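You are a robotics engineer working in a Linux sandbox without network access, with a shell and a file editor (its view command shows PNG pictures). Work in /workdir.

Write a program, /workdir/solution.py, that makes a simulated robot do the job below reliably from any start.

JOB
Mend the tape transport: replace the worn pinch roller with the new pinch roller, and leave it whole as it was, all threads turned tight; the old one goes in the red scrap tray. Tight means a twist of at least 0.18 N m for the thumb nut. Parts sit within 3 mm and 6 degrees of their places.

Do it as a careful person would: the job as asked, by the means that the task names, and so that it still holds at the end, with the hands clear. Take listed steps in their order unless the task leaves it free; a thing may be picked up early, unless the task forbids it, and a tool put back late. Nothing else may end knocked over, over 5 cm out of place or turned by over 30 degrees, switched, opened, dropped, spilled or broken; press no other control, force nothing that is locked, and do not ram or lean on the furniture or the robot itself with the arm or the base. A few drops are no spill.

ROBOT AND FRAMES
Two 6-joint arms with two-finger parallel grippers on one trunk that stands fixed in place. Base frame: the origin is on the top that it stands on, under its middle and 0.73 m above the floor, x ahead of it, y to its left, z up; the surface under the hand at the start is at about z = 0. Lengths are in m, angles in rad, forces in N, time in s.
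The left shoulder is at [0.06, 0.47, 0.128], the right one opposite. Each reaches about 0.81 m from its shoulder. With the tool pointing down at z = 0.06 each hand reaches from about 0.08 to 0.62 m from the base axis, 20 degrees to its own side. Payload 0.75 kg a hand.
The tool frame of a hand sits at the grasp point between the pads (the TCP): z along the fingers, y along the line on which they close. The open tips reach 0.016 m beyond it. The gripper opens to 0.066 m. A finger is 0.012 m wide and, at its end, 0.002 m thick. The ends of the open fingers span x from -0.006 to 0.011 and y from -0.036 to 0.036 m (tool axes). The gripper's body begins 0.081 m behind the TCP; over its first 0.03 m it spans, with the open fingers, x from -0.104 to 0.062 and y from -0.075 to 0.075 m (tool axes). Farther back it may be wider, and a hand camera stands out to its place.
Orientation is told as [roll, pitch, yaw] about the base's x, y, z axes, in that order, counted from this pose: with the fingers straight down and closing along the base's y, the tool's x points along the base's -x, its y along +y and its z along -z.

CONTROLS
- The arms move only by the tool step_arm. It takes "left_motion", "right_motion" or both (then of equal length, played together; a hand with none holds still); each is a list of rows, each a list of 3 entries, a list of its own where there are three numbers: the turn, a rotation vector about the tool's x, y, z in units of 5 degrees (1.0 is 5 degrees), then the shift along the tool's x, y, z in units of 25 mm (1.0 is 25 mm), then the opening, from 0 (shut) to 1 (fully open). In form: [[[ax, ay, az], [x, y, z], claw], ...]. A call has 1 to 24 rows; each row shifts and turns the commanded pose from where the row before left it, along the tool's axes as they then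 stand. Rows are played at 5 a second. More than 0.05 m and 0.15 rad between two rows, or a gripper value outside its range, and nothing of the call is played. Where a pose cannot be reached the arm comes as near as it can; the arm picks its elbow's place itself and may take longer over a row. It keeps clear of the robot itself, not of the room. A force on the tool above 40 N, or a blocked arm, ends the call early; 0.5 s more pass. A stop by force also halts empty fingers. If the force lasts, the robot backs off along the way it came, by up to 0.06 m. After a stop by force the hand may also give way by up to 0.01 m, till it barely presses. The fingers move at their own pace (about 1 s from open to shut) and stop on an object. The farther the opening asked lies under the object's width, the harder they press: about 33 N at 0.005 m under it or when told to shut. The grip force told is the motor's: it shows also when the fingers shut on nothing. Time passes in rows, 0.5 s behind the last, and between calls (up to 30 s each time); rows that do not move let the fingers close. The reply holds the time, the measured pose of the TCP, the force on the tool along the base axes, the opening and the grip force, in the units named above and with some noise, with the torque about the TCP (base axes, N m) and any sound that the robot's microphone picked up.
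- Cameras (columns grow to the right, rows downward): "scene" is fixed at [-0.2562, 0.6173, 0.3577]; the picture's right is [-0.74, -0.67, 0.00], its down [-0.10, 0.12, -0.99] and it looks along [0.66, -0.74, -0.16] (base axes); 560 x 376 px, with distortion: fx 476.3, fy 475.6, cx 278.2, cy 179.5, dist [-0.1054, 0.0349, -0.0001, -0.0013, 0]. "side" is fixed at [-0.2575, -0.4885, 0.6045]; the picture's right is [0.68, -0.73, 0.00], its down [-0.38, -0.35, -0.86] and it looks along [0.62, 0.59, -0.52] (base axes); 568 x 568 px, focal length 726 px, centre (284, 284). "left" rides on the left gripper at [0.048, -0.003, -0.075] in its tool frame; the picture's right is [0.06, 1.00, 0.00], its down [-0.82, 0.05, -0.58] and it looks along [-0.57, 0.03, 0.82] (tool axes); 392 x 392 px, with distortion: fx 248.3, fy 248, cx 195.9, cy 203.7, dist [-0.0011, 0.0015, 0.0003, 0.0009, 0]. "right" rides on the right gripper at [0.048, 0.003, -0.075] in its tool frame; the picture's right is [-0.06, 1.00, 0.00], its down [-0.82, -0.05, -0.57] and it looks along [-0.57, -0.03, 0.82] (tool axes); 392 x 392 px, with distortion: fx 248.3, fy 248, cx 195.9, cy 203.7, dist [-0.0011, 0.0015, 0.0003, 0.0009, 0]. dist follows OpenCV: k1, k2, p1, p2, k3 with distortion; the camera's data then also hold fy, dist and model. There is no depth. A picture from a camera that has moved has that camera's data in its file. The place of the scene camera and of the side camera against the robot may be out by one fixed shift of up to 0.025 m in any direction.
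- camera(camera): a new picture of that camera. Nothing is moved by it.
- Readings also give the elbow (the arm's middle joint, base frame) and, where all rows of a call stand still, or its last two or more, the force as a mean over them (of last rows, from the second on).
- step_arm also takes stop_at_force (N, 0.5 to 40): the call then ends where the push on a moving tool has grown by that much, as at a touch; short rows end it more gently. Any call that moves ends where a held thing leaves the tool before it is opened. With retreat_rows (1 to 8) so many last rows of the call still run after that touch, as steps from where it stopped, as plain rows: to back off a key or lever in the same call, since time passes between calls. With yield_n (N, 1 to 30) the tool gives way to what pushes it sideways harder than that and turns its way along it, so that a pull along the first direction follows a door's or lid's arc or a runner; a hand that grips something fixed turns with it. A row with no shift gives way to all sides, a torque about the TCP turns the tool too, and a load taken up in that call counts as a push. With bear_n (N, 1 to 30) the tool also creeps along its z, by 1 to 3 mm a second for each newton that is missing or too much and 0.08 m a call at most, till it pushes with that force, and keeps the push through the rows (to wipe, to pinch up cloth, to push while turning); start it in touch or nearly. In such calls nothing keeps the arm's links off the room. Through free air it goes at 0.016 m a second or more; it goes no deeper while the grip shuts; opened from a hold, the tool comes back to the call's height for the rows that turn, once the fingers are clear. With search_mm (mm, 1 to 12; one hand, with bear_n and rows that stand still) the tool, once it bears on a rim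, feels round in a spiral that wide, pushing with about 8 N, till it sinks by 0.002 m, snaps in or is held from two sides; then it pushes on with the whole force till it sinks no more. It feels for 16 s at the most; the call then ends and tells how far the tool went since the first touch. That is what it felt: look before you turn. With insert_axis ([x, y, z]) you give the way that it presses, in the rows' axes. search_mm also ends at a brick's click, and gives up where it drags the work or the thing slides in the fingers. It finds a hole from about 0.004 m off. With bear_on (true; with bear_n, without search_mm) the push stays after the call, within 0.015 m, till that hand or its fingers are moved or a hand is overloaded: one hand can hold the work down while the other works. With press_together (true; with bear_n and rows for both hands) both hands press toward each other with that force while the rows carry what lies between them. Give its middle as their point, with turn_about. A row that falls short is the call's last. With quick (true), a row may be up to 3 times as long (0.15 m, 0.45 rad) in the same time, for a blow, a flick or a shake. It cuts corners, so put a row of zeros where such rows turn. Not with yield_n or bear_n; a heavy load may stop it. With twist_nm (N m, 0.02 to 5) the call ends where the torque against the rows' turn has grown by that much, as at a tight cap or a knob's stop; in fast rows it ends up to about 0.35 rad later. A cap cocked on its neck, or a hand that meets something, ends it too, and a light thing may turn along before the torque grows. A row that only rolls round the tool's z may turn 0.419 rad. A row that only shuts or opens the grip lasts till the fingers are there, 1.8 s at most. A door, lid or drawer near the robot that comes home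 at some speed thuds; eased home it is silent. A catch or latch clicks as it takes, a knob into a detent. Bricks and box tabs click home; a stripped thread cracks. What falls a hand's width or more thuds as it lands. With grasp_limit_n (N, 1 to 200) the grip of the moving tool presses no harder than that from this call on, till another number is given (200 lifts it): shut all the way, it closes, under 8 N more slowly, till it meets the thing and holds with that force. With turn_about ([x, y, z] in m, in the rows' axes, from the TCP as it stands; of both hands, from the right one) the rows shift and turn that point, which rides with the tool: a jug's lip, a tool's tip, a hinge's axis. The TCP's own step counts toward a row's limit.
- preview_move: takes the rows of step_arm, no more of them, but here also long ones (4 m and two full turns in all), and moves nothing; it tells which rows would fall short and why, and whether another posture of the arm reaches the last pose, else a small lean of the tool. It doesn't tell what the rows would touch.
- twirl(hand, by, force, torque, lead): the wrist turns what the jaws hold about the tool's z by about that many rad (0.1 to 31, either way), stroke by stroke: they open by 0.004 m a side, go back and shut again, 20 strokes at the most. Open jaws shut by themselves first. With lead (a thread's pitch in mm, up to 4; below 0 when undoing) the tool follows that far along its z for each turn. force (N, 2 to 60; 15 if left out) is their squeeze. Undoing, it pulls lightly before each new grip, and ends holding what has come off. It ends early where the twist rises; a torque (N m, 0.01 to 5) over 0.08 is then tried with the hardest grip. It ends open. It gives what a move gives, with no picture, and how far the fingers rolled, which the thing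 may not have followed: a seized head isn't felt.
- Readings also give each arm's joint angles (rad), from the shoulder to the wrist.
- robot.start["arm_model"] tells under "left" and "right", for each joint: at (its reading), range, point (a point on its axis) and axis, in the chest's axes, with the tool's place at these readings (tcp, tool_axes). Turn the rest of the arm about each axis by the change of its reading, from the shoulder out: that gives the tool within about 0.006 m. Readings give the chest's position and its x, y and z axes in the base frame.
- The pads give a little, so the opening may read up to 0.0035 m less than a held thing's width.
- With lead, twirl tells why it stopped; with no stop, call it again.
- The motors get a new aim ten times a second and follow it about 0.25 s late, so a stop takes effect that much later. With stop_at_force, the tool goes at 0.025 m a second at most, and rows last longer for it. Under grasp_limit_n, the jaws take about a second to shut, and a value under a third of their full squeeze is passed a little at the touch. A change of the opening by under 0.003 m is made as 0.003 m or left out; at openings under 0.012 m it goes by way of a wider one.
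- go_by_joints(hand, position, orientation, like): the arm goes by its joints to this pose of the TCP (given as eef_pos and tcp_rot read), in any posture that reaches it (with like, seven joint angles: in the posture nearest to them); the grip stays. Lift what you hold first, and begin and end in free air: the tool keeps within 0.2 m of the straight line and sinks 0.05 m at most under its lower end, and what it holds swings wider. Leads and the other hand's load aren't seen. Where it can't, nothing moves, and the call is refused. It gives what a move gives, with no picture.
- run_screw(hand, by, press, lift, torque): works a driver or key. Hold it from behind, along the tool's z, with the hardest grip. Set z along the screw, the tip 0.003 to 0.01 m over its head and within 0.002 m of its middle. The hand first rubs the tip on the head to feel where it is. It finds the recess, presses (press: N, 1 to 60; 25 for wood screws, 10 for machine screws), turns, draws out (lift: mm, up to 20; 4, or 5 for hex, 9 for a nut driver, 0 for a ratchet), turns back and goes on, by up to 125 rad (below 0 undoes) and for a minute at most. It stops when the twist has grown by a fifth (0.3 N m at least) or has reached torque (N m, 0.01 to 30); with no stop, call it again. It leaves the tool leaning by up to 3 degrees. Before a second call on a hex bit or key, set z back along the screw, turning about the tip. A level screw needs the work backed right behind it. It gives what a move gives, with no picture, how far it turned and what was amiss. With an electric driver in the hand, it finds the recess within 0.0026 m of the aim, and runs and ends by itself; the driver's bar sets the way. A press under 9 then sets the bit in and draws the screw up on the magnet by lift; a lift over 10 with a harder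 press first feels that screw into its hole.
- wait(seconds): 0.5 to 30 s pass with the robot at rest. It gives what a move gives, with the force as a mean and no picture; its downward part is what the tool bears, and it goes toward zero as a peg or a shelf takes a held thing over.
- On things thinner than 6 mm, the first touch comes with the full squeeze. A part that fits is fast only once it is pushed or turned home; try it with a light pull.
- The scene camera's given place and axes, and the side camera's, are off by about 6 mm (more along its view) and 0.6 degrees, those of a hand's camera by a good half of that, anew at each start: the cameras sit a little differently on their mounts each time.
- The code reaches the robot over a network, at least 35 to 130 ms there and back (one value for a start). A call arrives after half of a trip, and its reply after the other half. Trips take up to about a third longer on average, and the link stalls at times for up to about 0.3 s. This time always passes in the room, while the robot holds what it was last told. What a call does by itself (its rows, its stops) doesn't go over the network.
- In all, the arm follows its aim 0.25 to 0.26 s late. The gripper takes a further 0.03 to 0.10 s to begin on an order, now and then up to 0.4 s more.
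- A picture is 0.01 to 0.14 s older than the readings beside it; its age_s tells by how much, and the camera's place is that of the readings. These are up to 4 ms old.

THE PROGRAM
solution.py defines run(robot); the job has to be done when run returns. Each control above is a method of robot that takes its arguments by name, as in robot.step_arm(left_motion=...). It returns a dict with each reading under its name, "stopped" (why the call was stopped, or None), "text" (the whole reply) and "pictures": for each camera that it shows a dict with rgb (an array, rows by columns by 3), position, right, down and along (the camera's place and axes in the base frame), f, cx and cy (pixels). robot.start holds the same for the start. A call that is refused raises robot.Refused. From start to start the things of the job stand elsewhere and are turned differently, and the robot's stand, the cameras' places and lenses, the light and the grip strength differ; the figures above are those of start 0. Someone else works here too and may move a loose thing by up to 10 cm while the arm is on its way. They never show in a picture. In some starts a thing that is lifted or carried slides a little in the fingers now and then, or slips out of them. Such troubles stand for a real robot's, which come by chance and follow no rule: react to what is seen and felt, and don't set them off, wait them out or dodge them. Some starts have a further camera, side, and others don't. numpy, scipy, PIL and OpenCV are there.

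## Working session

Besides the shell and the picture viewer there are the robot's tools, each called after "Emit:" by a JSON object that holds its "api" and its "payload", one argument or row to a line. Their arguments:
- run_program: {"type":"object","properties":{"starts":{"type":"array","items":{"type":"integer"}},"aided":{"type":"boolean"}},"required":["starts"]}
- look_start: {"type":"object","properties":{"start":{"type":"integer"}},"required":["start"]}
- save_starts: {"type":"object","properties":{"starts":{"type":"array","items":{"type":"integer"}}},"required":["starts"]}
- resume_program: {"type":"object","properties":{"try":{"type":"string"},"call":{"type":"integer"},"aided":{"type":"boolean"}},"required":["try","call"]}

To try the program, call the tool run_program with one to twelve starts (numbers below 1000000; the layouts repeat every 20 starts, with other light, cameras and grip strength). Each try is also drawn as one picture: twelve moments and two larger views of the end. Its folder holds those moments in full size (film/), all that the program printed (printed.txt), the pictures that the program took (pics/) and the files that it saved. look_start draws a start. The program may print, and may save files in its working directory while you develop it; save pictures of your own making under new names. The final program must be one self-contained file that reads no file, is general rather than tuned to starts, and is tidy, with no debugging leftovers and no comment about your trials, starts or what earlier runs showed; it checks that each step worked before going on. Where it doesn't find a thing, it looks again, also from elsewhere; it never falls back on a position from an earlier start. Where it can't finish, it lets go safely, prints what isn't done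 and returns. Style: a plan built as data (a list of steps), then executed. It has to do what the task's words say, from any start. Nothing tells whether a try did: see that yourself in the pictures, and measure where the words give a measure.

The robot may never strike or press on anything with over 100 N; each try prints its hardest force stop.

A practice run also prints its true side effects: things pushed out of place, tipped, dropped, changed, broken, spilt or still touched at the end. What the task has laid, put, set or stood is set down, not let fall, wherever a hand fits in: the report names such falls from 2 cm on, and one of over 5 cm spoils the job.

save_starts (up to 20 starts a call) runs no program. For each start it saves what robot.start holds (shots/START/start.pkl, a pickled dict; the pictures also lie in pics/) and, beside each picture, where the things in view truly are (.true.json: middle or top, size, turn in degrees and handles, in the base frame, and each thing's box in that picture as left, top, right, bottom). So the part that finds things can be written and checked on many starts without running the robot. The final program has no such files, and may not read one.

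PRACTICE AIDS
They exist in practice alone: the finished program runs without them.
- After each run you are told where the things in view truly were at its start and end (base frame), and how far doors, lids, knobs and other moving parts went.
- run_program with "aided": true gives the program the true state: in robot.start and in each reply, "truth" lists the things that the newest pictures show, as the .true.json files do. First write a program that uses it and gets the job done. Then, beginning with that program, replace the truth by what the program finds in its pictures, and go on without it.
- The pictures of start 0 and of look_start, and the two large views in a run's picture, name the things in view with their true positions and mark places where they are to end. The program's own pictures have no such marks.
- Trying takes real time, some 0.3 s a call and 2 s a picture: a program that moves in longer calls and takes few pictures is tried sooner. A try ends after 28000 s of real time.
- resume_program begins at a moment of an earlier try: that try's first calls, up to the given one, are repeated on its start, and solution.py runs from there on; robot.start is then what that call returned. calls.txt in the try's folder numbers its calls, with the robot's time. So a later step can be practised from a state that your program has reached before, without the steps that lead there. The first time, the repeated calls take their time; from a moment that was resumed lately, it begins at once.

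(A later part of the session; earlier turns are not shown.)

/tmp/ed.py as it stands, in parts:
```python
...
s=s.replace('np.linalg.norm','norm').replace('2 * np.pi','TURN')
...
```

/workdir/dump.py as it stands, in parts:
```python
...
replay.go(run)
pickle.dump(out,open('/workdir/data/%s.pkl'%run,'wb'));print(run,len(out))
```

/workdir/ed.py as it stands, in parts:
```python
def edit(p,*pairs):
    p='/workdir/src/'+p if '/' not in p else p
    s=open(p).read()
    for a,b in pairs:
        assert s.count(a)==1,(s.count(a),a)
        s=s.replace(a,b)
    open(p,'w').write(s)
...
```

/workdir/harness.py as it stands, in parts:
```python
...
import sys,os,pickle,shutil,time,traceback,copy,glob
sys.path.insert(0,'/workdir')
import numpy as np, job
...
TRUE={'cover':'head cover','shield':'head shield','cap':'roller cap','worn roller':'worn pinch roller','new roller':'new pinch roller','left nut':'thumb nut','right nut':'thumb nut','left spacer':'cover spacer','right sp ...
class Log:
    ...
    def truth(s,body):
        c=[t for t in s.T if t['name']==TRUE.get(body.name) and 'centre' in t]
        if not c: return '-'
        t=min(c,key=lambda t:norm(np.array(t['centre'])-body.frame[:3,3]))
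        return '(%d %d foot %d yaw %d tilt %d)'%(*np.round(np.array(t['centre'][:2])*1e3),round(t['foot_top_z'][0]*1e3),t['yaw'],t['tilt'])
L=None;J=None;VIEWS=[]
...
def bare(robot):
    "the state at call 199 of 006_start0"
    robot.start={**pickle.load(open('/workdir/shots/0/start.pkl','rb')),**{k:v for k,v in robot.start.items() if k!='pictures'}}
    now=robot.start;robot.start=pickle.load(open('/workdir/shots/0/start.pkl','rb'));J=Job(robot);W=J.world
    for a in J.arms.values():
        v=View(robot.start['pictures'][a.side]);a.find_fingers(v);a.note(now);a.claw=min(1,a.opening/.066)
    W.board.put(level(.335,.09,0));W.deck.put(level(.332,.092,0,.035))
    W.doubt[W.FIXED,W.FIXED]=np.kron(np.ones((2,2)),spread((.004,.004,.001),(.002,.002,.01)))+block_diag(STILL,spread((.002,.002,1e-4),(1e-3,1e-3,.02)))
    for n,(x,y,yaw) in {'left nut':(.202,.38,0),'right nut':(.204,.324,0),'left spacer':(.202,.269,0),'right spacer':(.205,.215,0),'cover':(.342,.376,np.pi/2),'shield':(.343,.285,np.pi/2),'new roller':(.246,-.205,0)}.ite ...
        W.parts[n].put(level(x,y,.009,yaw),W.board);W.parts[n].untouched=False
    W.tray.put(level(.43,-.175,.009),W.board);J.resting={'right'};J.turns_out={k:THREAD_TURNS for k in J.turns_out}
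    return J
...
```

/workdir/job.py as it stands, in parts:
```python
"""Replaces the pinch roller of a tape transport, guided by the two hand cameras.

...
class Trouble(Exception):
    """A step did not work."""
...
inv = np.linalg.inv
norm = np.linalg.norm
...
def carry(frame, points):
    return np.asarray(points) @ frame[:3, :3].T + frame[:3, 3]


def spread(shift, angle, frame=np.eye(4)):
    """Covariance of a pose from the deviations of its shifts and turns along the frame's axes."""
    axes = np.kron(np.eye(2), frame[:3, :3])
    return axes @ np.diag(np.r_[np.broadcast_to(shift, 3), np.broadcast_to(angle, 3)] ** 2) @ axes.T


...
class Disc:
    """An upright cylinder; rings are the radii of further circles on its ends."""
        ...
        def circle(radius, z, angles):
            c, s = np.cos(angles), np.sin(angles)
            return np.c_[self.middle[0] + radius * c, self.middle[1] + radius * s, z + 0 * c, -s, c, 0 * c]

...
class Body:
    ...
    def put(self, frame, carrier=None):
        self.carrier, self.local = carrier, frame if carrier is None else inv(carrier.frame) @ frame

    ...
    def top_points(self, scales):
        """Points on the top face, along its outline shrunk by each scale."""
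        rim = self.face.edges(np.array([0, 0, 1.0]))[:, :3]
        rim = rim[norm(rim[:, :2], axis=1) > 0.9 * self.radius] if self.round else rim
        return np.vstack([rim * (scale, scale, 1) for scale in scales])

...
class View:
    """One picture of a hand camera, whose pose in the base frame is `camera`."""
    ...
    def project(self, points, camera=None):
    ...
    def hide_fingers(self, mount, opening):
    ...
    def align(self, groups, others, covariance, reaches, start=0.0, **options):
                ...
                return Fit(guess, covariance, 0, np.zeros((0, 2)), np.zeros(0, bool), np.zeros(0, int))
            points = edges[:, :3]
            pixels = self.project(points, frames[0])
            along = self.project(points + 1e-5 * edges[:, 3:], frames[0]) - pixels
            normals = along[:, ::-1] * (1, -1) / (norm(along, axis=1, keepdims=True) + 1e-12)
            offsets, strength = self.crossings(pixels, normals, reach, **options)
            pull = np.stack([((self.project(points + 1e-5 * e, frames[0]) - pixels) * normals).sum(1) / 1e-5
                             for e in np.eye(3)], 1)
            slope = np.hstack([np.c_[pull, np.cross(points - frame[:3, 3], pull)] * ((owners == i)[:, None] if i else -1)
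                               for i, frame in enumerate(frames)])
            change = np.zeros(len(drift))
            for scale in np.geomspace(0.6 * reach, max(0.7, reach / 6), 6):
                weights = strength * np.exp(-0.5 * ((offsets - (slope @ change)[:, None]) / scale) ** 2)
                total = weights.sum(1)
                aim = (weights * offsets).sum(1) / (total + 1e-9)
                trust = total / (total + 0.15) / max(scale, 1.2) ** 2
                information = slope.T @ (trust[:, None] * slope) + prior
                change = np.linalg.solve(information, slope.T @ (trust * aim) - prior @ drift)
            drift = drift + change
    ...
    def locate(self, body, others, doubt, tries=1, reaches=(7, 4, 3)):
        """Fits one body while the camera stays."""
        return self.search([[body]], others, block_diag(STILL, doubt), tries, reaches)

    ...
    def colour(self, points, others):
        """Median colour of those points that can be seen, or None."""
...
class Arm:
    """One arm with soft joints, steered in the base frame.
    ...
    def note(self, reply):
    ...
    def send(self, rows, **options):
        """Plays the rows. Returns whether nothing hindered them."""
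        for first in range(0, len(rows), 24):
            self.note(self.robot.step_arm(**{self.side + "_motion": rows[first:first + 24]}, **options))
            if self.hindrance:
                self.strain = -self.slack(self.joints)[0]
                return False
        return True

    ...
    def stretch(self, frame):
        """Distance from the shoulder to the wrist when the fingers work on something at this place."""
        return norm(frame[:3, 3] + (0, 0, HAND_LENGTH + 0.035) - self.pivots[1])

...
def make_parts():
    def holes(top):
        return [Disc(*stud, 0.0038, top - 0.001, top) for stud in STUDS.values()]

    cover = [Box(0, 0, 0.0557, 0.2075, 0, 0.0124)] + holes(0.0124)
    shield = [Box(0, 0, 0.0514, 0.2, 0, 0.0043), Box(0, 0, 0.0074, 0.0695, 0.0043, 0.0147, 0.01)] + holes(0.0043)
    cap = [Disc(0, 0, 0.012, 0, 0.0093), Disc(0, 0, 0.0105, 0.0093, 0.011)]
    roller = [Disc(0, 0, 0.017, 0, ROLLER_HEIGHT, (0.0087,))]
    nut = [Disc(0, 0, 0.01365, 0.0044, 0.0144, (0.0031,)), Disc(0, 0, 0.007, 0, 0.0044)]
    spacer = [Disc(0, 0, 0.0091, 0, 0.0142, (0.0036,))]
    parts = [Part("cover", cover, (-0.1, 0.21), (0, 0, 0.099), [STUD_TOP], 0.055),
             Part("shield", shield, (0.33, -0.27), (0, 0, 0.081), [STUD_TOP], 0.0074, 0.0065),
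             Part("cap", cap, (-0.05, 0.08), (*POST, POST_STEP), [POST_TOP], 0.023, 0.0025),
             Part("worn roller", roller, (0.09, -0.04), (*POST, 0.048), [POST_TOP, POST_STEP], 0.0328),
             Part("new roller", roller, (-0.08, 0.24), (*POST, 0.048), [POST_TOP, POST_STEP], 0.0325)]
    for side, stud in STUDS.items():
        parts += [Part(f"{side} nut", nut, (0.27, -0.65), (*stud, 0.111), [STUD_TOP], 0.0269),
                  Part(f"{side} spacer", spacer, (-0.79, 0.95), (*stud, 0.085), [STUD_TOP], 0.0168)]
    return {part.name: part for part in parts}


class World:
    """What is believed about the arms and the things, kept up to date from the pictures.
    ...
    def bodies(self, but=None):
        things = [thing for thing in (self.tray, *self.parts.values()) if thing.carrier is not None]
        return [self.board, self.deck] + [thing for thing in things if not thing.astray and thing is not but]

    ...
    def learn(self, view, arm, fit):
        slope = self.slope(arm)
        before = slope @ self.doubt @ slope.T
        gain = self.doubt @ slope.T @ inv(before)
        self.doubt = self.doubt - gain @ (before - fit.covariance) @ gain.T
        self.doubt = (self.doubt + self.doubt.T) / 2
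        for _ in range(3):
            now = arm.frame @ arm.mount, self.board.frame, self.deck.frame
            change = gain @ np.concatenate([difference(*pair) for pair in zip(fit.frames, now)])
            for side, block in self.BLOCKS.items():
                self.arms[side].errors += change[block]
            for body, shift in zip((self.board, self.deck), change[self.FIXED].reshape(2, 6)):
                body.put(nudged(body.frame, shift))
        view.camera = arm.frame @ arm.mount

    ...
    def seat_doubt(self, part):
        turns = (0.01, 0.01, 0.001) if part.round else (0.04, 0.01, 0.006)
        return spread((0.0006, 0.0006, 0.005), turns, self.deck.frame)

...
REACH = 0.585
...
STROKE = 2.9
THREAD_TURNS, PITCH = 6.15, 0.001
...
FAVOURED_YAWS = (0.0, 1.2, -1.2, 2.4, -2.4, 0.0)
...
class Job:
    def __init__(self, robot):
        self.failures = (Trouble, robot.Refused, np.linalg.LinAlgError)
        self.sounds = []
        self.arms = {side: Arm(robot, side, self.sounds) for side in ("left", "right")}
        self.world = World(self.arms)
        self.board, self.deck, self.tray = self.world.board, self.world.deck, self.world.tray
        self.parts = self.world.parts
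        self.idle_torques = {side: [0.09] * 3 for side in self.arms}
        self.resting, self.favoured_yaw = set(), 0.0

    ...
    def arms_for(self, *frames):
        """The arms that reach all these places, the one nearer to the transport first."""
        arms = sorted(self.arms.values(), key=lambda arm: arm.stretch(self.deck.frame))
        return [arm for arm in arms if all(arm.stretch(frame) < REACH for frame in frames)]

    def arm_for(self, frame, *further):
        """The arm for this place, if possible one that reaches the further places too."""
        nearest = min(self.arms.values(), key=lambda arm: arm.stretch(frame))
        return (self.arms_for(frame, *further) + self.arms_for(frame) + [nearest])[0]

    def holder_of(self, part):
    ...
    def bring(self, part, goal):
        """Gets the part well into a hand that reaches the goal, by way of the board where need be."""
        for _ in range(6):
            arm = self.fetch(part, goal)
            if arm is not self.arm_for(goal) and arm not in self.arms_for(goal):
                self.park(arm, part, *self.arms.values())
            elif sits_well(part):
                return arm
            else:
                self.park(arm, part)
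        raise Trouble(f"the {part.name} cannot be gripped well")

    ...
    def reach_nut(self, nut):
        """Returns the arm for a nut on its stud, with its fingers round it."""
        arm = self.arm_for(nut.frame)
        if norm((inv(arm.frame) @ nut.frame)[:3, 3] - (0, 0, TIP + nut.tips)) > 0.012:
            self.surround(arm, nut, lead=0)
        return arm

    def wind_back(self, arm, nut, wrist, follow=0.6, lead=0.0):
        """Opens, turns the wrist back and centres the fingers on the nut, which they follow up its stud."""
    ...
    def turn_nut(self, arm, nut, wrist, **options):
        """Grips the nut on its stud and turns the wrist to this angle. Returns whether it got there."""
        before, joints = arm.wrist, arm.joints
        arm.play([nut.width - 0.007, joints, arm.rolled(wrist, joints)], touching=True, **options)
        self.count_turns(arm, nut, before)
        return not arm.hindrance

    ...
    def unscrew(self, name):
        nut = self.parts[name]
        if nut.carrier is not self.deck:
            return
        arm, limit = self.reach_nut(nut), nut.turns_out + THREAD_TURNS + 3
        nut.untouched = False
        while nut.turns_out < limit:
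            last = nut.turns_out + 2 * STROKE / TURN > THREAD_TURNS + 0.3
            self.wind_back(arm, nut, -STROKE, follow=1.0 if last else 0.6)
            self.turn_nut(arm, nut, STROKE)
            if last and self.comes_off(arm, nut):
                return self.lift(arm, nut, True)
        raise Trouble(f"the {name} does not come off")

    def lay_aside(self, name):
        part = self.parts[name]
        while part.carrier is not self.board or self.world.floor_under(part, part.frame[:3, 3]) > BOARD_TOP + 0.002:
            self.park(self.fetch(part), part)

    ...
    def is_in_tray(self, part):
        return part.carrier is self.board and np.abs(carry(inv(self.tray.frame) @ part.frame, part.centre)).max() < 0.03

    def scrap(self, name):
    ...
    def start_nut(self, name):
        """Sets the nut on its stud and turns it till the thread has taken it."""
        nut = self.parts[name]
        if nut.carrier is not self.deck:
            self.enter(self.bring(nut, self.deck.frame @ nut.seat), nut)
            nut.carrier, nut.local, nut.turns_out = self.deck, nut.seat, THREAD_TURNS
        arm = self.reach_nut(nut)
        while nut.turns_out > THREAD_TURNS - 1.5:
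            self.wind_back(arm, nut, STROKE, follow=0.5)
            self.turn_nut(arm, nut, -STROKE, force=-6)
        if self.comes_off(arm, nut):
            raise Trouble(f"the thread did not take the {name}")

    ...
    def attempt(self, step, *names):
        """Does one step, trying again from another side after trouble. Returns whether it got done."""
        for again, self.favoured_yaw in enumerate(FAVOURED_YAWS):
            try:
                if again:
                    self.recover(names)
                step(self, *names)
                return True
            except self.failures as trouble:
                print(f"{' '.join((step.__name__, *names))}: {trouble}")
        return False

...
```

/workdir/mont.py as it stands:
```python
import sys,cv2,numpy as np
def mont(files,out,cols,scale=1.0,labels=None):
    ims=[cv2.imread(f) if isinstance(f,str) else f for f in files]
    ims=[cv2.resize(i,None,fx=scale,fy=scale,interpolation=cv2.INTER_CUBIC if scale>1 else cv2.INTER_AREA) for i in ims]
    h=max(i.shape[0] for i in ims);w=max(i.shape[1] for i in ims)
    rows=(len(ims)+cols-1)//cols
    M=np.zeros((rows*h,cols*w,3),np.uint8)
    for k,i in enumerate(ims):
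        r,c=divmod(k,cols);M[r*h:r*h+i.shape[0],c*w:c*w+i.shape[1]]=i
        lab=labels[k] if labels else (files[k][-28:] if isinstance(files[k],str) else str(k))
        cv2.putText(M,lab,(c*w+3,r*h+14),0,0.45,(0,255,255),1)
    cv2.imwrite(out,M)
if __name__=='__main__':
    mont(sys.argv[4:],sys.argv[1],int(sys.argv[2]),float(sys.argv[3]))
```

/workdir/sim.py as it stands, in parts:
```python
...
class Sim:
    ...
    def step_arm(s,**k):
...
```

```bash
cd /workdir; cat > /tmp/e3.py <<'E'
import sys;sys.path.insert(0,'/workdir')
from ed import *
edit('b_vision.py',('''            slope = np.hstack([np.c_[pull, np.cross(points - frame[:3, 3], pull)] * ((owners == i)[:, None] if i else -1)
                               for i, frame in enumerate(frames)])
''','''            signs = [-1] + [(owners == i)[:, None] for i in range(1, len(frames))]
            slope = np.hstack([sign * np.c_[pull, np.cross(points - frame[:3, 3], pull)]
                               for sign, frame in zip(signs, frames)])
'''))
edit('c_arm.py',('''            self.note(self.robot.step_arm(**{self.side + "_motion": rows[first:first + 24]}, **options))
''','''            try:
                self.note(self.robot.step_arm(**{self.side + "_motion": rows[first:first + 24]}, **options))
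            except self.robot.Refused as refusal:
                raise Trouble(f"a move was refused: {refusal}") from refusal
'''))
edit('e_job.py',
('''        self.failures = (Trouble, robot.Refused, np.linalg.LinAlgError)
''',''),
('except self.failures as','except (Trouble, np.linalg.LinAlgError) as'),
('''        for again, self.favoured_yaw in enumerate(FAVOURED_YAWS):
''','''        for again, yaw in enumerate(FAVOURED_YAWS):
            self.favoured_yaw = yaw
'''),
('''        """The arms that reach all these places, the one nearer to the transport first."""
        arms = sorted(self.arms.values(), key=lambda arm: arm.stretch(self.deck.frame))
        return [arm for arm in arms if all(arm.stretch(frame) < REACH for frame in frames)]
''','''        """The arms that reach all these places, or come nearest; the one nearer to the transport first."""
        arms = sorted(self.arms.values(), key=lambda arm: arm.stretch(self.deck.frame))
        limits = [max(REACH, min(arm.stretch(frame) for arm in arms)) for frame in frames]
        return [arm for arm in arms if all(arm.stretch(frame) <= limit for frame, limit in zip(frames, limits))]
'''),
('''        nearest = min(self.arms.values(), key=lambda arm: arm.stretch(frame))
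        return (self.arms_for(frame, *further) + self.arms_for(frame) + [nearest])[0]
''','''        return (self.arms_for(frame, *further) or self.arms_for(frame))[0]
'''),
('if arm is not self.arm_for(goal) and arm not in self.arms_for(goal):','if arm not in self.arms_for(goal):'),
('        while part.carrier is not self.board or self.world.floor_under','        if part.carrier is not self.board or self.world.floor_under'),
('''        arm, limit = self.reach_nut(nut), nut.turns_out + THREAD_TURNS + 3
        nut.untouched = False
        while nut.turns_out < limit:
''','''        arm, nut.untouched = self.reach_nut(nut), False
        for _ in range(12):
'''),
('''        while nut.turns_out > THREAD_TURNS - 1.5:
            self.wind_back(arm, nut, STROKE, follow=0.5)
            self.turn_nut(arm, nut, -STROKE, force=-6)
''','''        for _ in range(3):
            if nut.turns_out > THREAD_TURNS - 1.5:
                self.wind_back(arm, nut, STROKE, follow=0.5)
                self.turn_nut(arm, nut, -STROKE, force=-6)
'''),
('''        return part.carrier is self.board and np.abs(carry(inv(self.tray.frame) @ part.frame, part.centre)).max() < 0.03
''','''        place = carry(inv(self.tray.frame) @ part.frame, part.centre)
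        return part.carrier is self.board and np.abs(place).max() < 0.026
'''),
)
E
python3 /tmp/e3.py; sh build.sh; cat > t_data.py <<'E'
"offline tests of the vision on data/*.pkl"
import sys,glob,pickle,numpy as np,time
sys.path.insert(0,'/workdir')
import job
from job import *
from harness import TRUE
np.set_printoptions(precision=1,suppress=True,linewidth=200)
class R: start=pickle.load(open('/workdir/shots/0/start.pkl','rb'))
def setup(d,key='after'):
    arms={s:Arm(R,s,[]) for s in('left','right')};W=World(arms)
    class H:
        def __init__(s,f): s.frame=f
    B={b.name:b for b in [W.board,W.deck,W.tray,*W.parts.values()]}
    hand_=H(d['tool']);W.arms={'left':hand_,'right':hand_}
    for n,(c,f,u) in d[key].items():
        B[n].carrier=None;B[n].local=f
        if u is not None: B[n].untouched=u
    for n,(c,f,u) in d[key].items():
        if c: B[n].put(f,B.get(c,hand_))
    v=View(d['picture']);v.camera=d['camera'];v.hide_fingers(d['mount'],d['opening'])
    v.board_colour=v.colour(carry(W.board.frame,W.board.top_points((0.3,0.5,0.7,0.9))),W.bodies()[1:])
    return W,v,hand_
def truth(d,body,frame=None):
    frame=body.frame if frame is None else frame
    c=[t for t in d['truth'] or [] if t['name']==TRUE.get(body.name) and 'centre' in t]
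    return min(c,key=lambda t:norm(np.array(t['centre'])-frame[:3,3])) if c else None
def looks(pat='013*'):
    for f in sorted(glob.glob('/workdir/data/%s.pkl'%pat)):
        for d in pickle.load(open(f,'rb')): yield d
E
cat > /tmp/t1.py <<'E'
import sys;sys.path.insert(0,'/workdir')
from t_data import *
L=list(looks())
held=[d for d in L if d['after']['cap'][0] in('left','right')]
seat=[d for d in L if d['after']['cap'][0]=='tape transport' and d['after']['new roller'][0]=='tape transport' and d['after']['shield'][0]=='board' and norm(d['tool'][:2,3]-d['after']['cap'][1][:2,3])<.02]
print(len(held),len(seat))
for r0,h0,r1,h1 in eval(sys.argv[1]):
    out=[];o2=[]
    for d in held+seat:
        W,v,H=setup(d);c=W.parts['cap'];c.shapes[:]=[Disc(0,0,r0,0,h0),Disc(0,0,r1,h0,h1)];t=truth(d,c)
        if t is None: continue
        if c.carrier is H:
            f=c.frame;f[2,3]=t['foot_top_z'][0]+W.board.frame[2,3];c.put(f,H)
            fit=v.locate(c,W.bodies(c),spread((.003,.0003,.003),(.004,.01,.001),H.frame),12)
            out.append((fit.support,(fit.frames[1][2,3]-W.board.frame[2,3]-t['foot_top_z'][0])*1e3))
        else:
            c.local=c.seat;fit=v.locate(c,W.bodies(c),W.seat_doubt(c),12);g=(inv(c.frame)@fit.frames[1])[2,3]
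            o2.append((fit.support,(g+.065-t['foot_top_z'][0])*1e3))
    out=np.array(out);o2=np.array(o2)
    print(r0,h0,r1,h1,'held sup',np.percentile(out[:,0],[5,50])*100,'dz',np.percentile(out[:,1],[2,16,50,84,98]),'seat sup',np.percentile(o2[:,0],[5,50])*100,np.percentile(o2[:,1],[2,16,50,84,98]))
E
export OMP_NUM_THREADS=1; python3 /tmp/t1.py "[(.012,.0093,.0105,.011),(.012,.0093,.010,.011),(.012,.0088,.0105,.011),(.012,.0098,.0108,.011),(.0118,.0093,.0105,.011),(.012,.0085,.010,.0105)]"
```

```text
38 36
0.012 0.0093 0.0105 0.011 held sup [91.9 96. ] dz [-1.4 -0.6  0.5  1.7  2.5] seat sup [71.5 86.6] [-0.9 -0.4 -0.1  0.1  0.8]
0.012 0.0093 0.01 0.011 held sup [82.1 91.7] dz [0.2 0.6 1.3 1.7 2. ] seat sup [69.  85.1] [-0.2  0.2  0.7  1.3  1.7]
0.012 0.0088 0.0105 0.011 held sup [79.  82.5] dz [-1.4 -0.5  1.5  2.6  2.9] seat sup [74.2 87.8] [-0.5  0.1  0.4  1.3  1.7]
0.012 0.0098 0.0108 0.011 held sup [90.  94.1] dz [-1.9 -1.5  0.3  1.3  1.6] seat sup [77.3 87.5] [-2.5 -1.  -0.4  0.5  1.3]
0.0118 0.0093 0.0105 0.011 held sup [92.  95.9] dz [-1.2 -0.3  0.8  2.5  3.3] seat sup [78.6 87.3] [-0.8  0.6  0.9  1.4  2.2]
0.012 0.0085 0.01 0.0105 held sup [81.8 90. ] dz [1.3 1.8 2.2 2.6 3. ] seat sup [69.8 85.4] [0.3 0.9 1.4 2.  2.4]
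```

```bash
cd /workdir; export OMP_NUM_THREADS=1; cat > /tmp/t2.py <<'E'
import sys;sys.path.insert(0,'/workdir')
from t_data import *
from mont import mont
L=list(looks())
held=[d for d in L if d['after']['cap'][0] in('left','right')]
seat=[d for d in L if d['after']['cap'][0]=='tape transport' and d['after']['new roller'][0]=='tape transport' and d['after']['shield'][0]=='board' and norm(d['tool'][:2,3]-d['after']['cap'][1][:2,3])<.02]
ims=[];lab=[]
for d in held[::5][:6]+seat[::6][:6]:
    W,v,H=setup(d);c=W.parts['cap'];t=truth(d,c)
    if c.carrier is H:
        f=c.frame;f[2,3]=t['foot_top_z'][0]+W.board.frame[2,3];c.put(f,H)
        fit=v.locate(c,W.bodies(c),spread((.003,.0003,.003),(.004,.01,.001),H.frame),12)
    else: c.local=c.seat;fit=v.locate(c,W.bodies(c),W.seat_doubt(c),12)
    u=v.project(carry(fit.frames[1],c.centre)).astype(int);k=3
    im=np.uint8(255*(v.rgb[...,::-1]/255.)**.6);im=cv2.resize(im,None,fx=k,fy=k,interpolation=cv2.INTER_CUBIC)
    for p,g in zip(fit.pixels,fit.hits): cv2.circle(im,tuple(np.round((p+.5)*k-.5).astype(int).tolist()),1,(0,255,0) if g else (0,0,255),-1)
    ims.append(im[(u[1]-48)*k:(u[1]+48)*k,(u[0]-48)*k:(u[0]+48)*k]);lab.append('%s %.2f'%(d['run'][9:],fit.support))
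mont(ims,'v/a.png',4,1,lab);print(t)
E
python3 /tmp/t2.py
```

```text
{'name': 'roller cap', 'centre': [0.319, 0.041, 0.07], 'size': [0.024, 0.024, 0.011], 'yaw': -67.0, 'tilt': 0, 'foot_top_z': [0.065, 0.076]}
```

View /workdir/v/a.png

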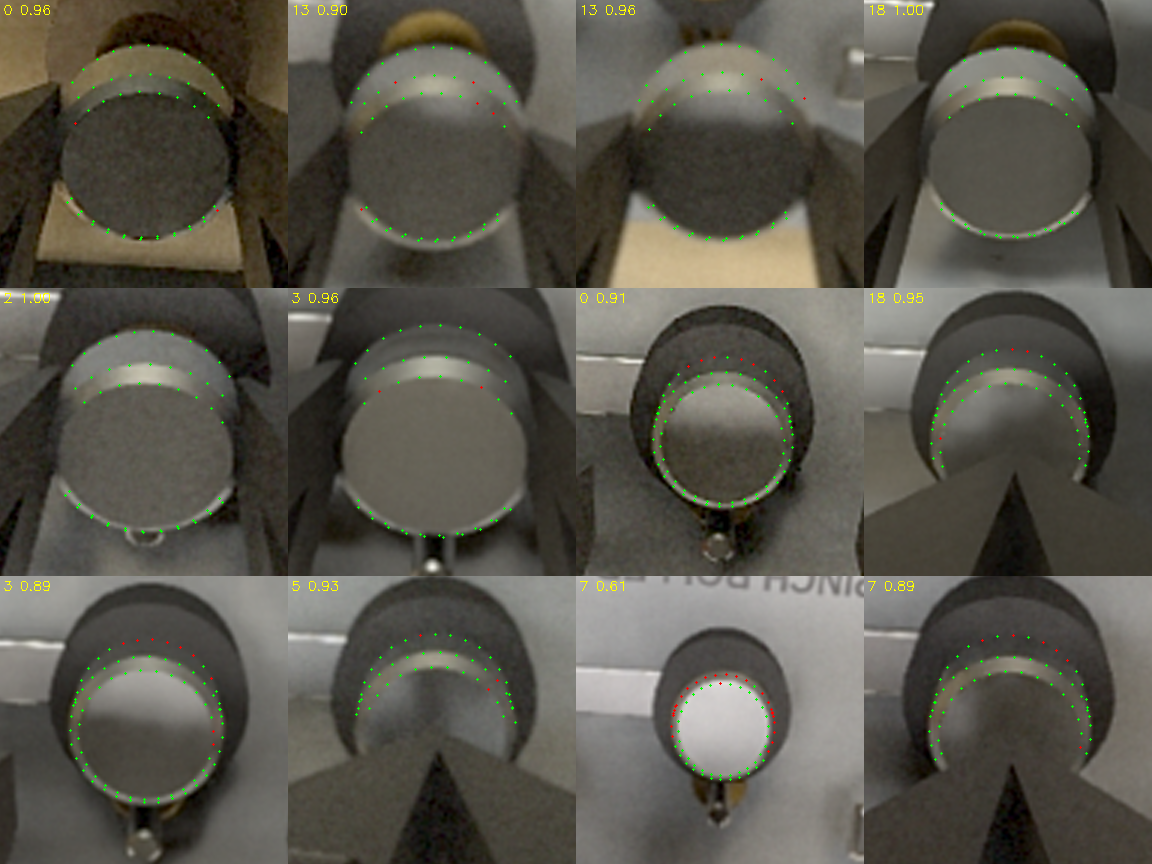

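```bash
cd /workdir && ls && wc -l src/*.py && cat build.sh
```

```text
__pycache__
an1.py
an2.py
an3.py
an4.py
an5.py
an6.py
an7.py
an8.py
build.sh
core.py
data
dev.py
dump.py
ed.py
exp006.py
fake.py
harness.py
job.py
mont.py
pic.py
pics
rect.py
replay.py
runs
shots
sim.py
solution.py
src
src013
start0
t_calib.py
t_data.py
t_find.py
t_hand.py
t_replay.py
tools.py
v
viewfit.py
vis0.py
  222 src/a_geometry.py
  213 src/b_vision.py
  266 src/c_arm.py
  336 src/d_world.py
  721 src/e_job.py
 1758 total
cat /workdir/src/[a-z]_*.py > /workdir/job.py
```

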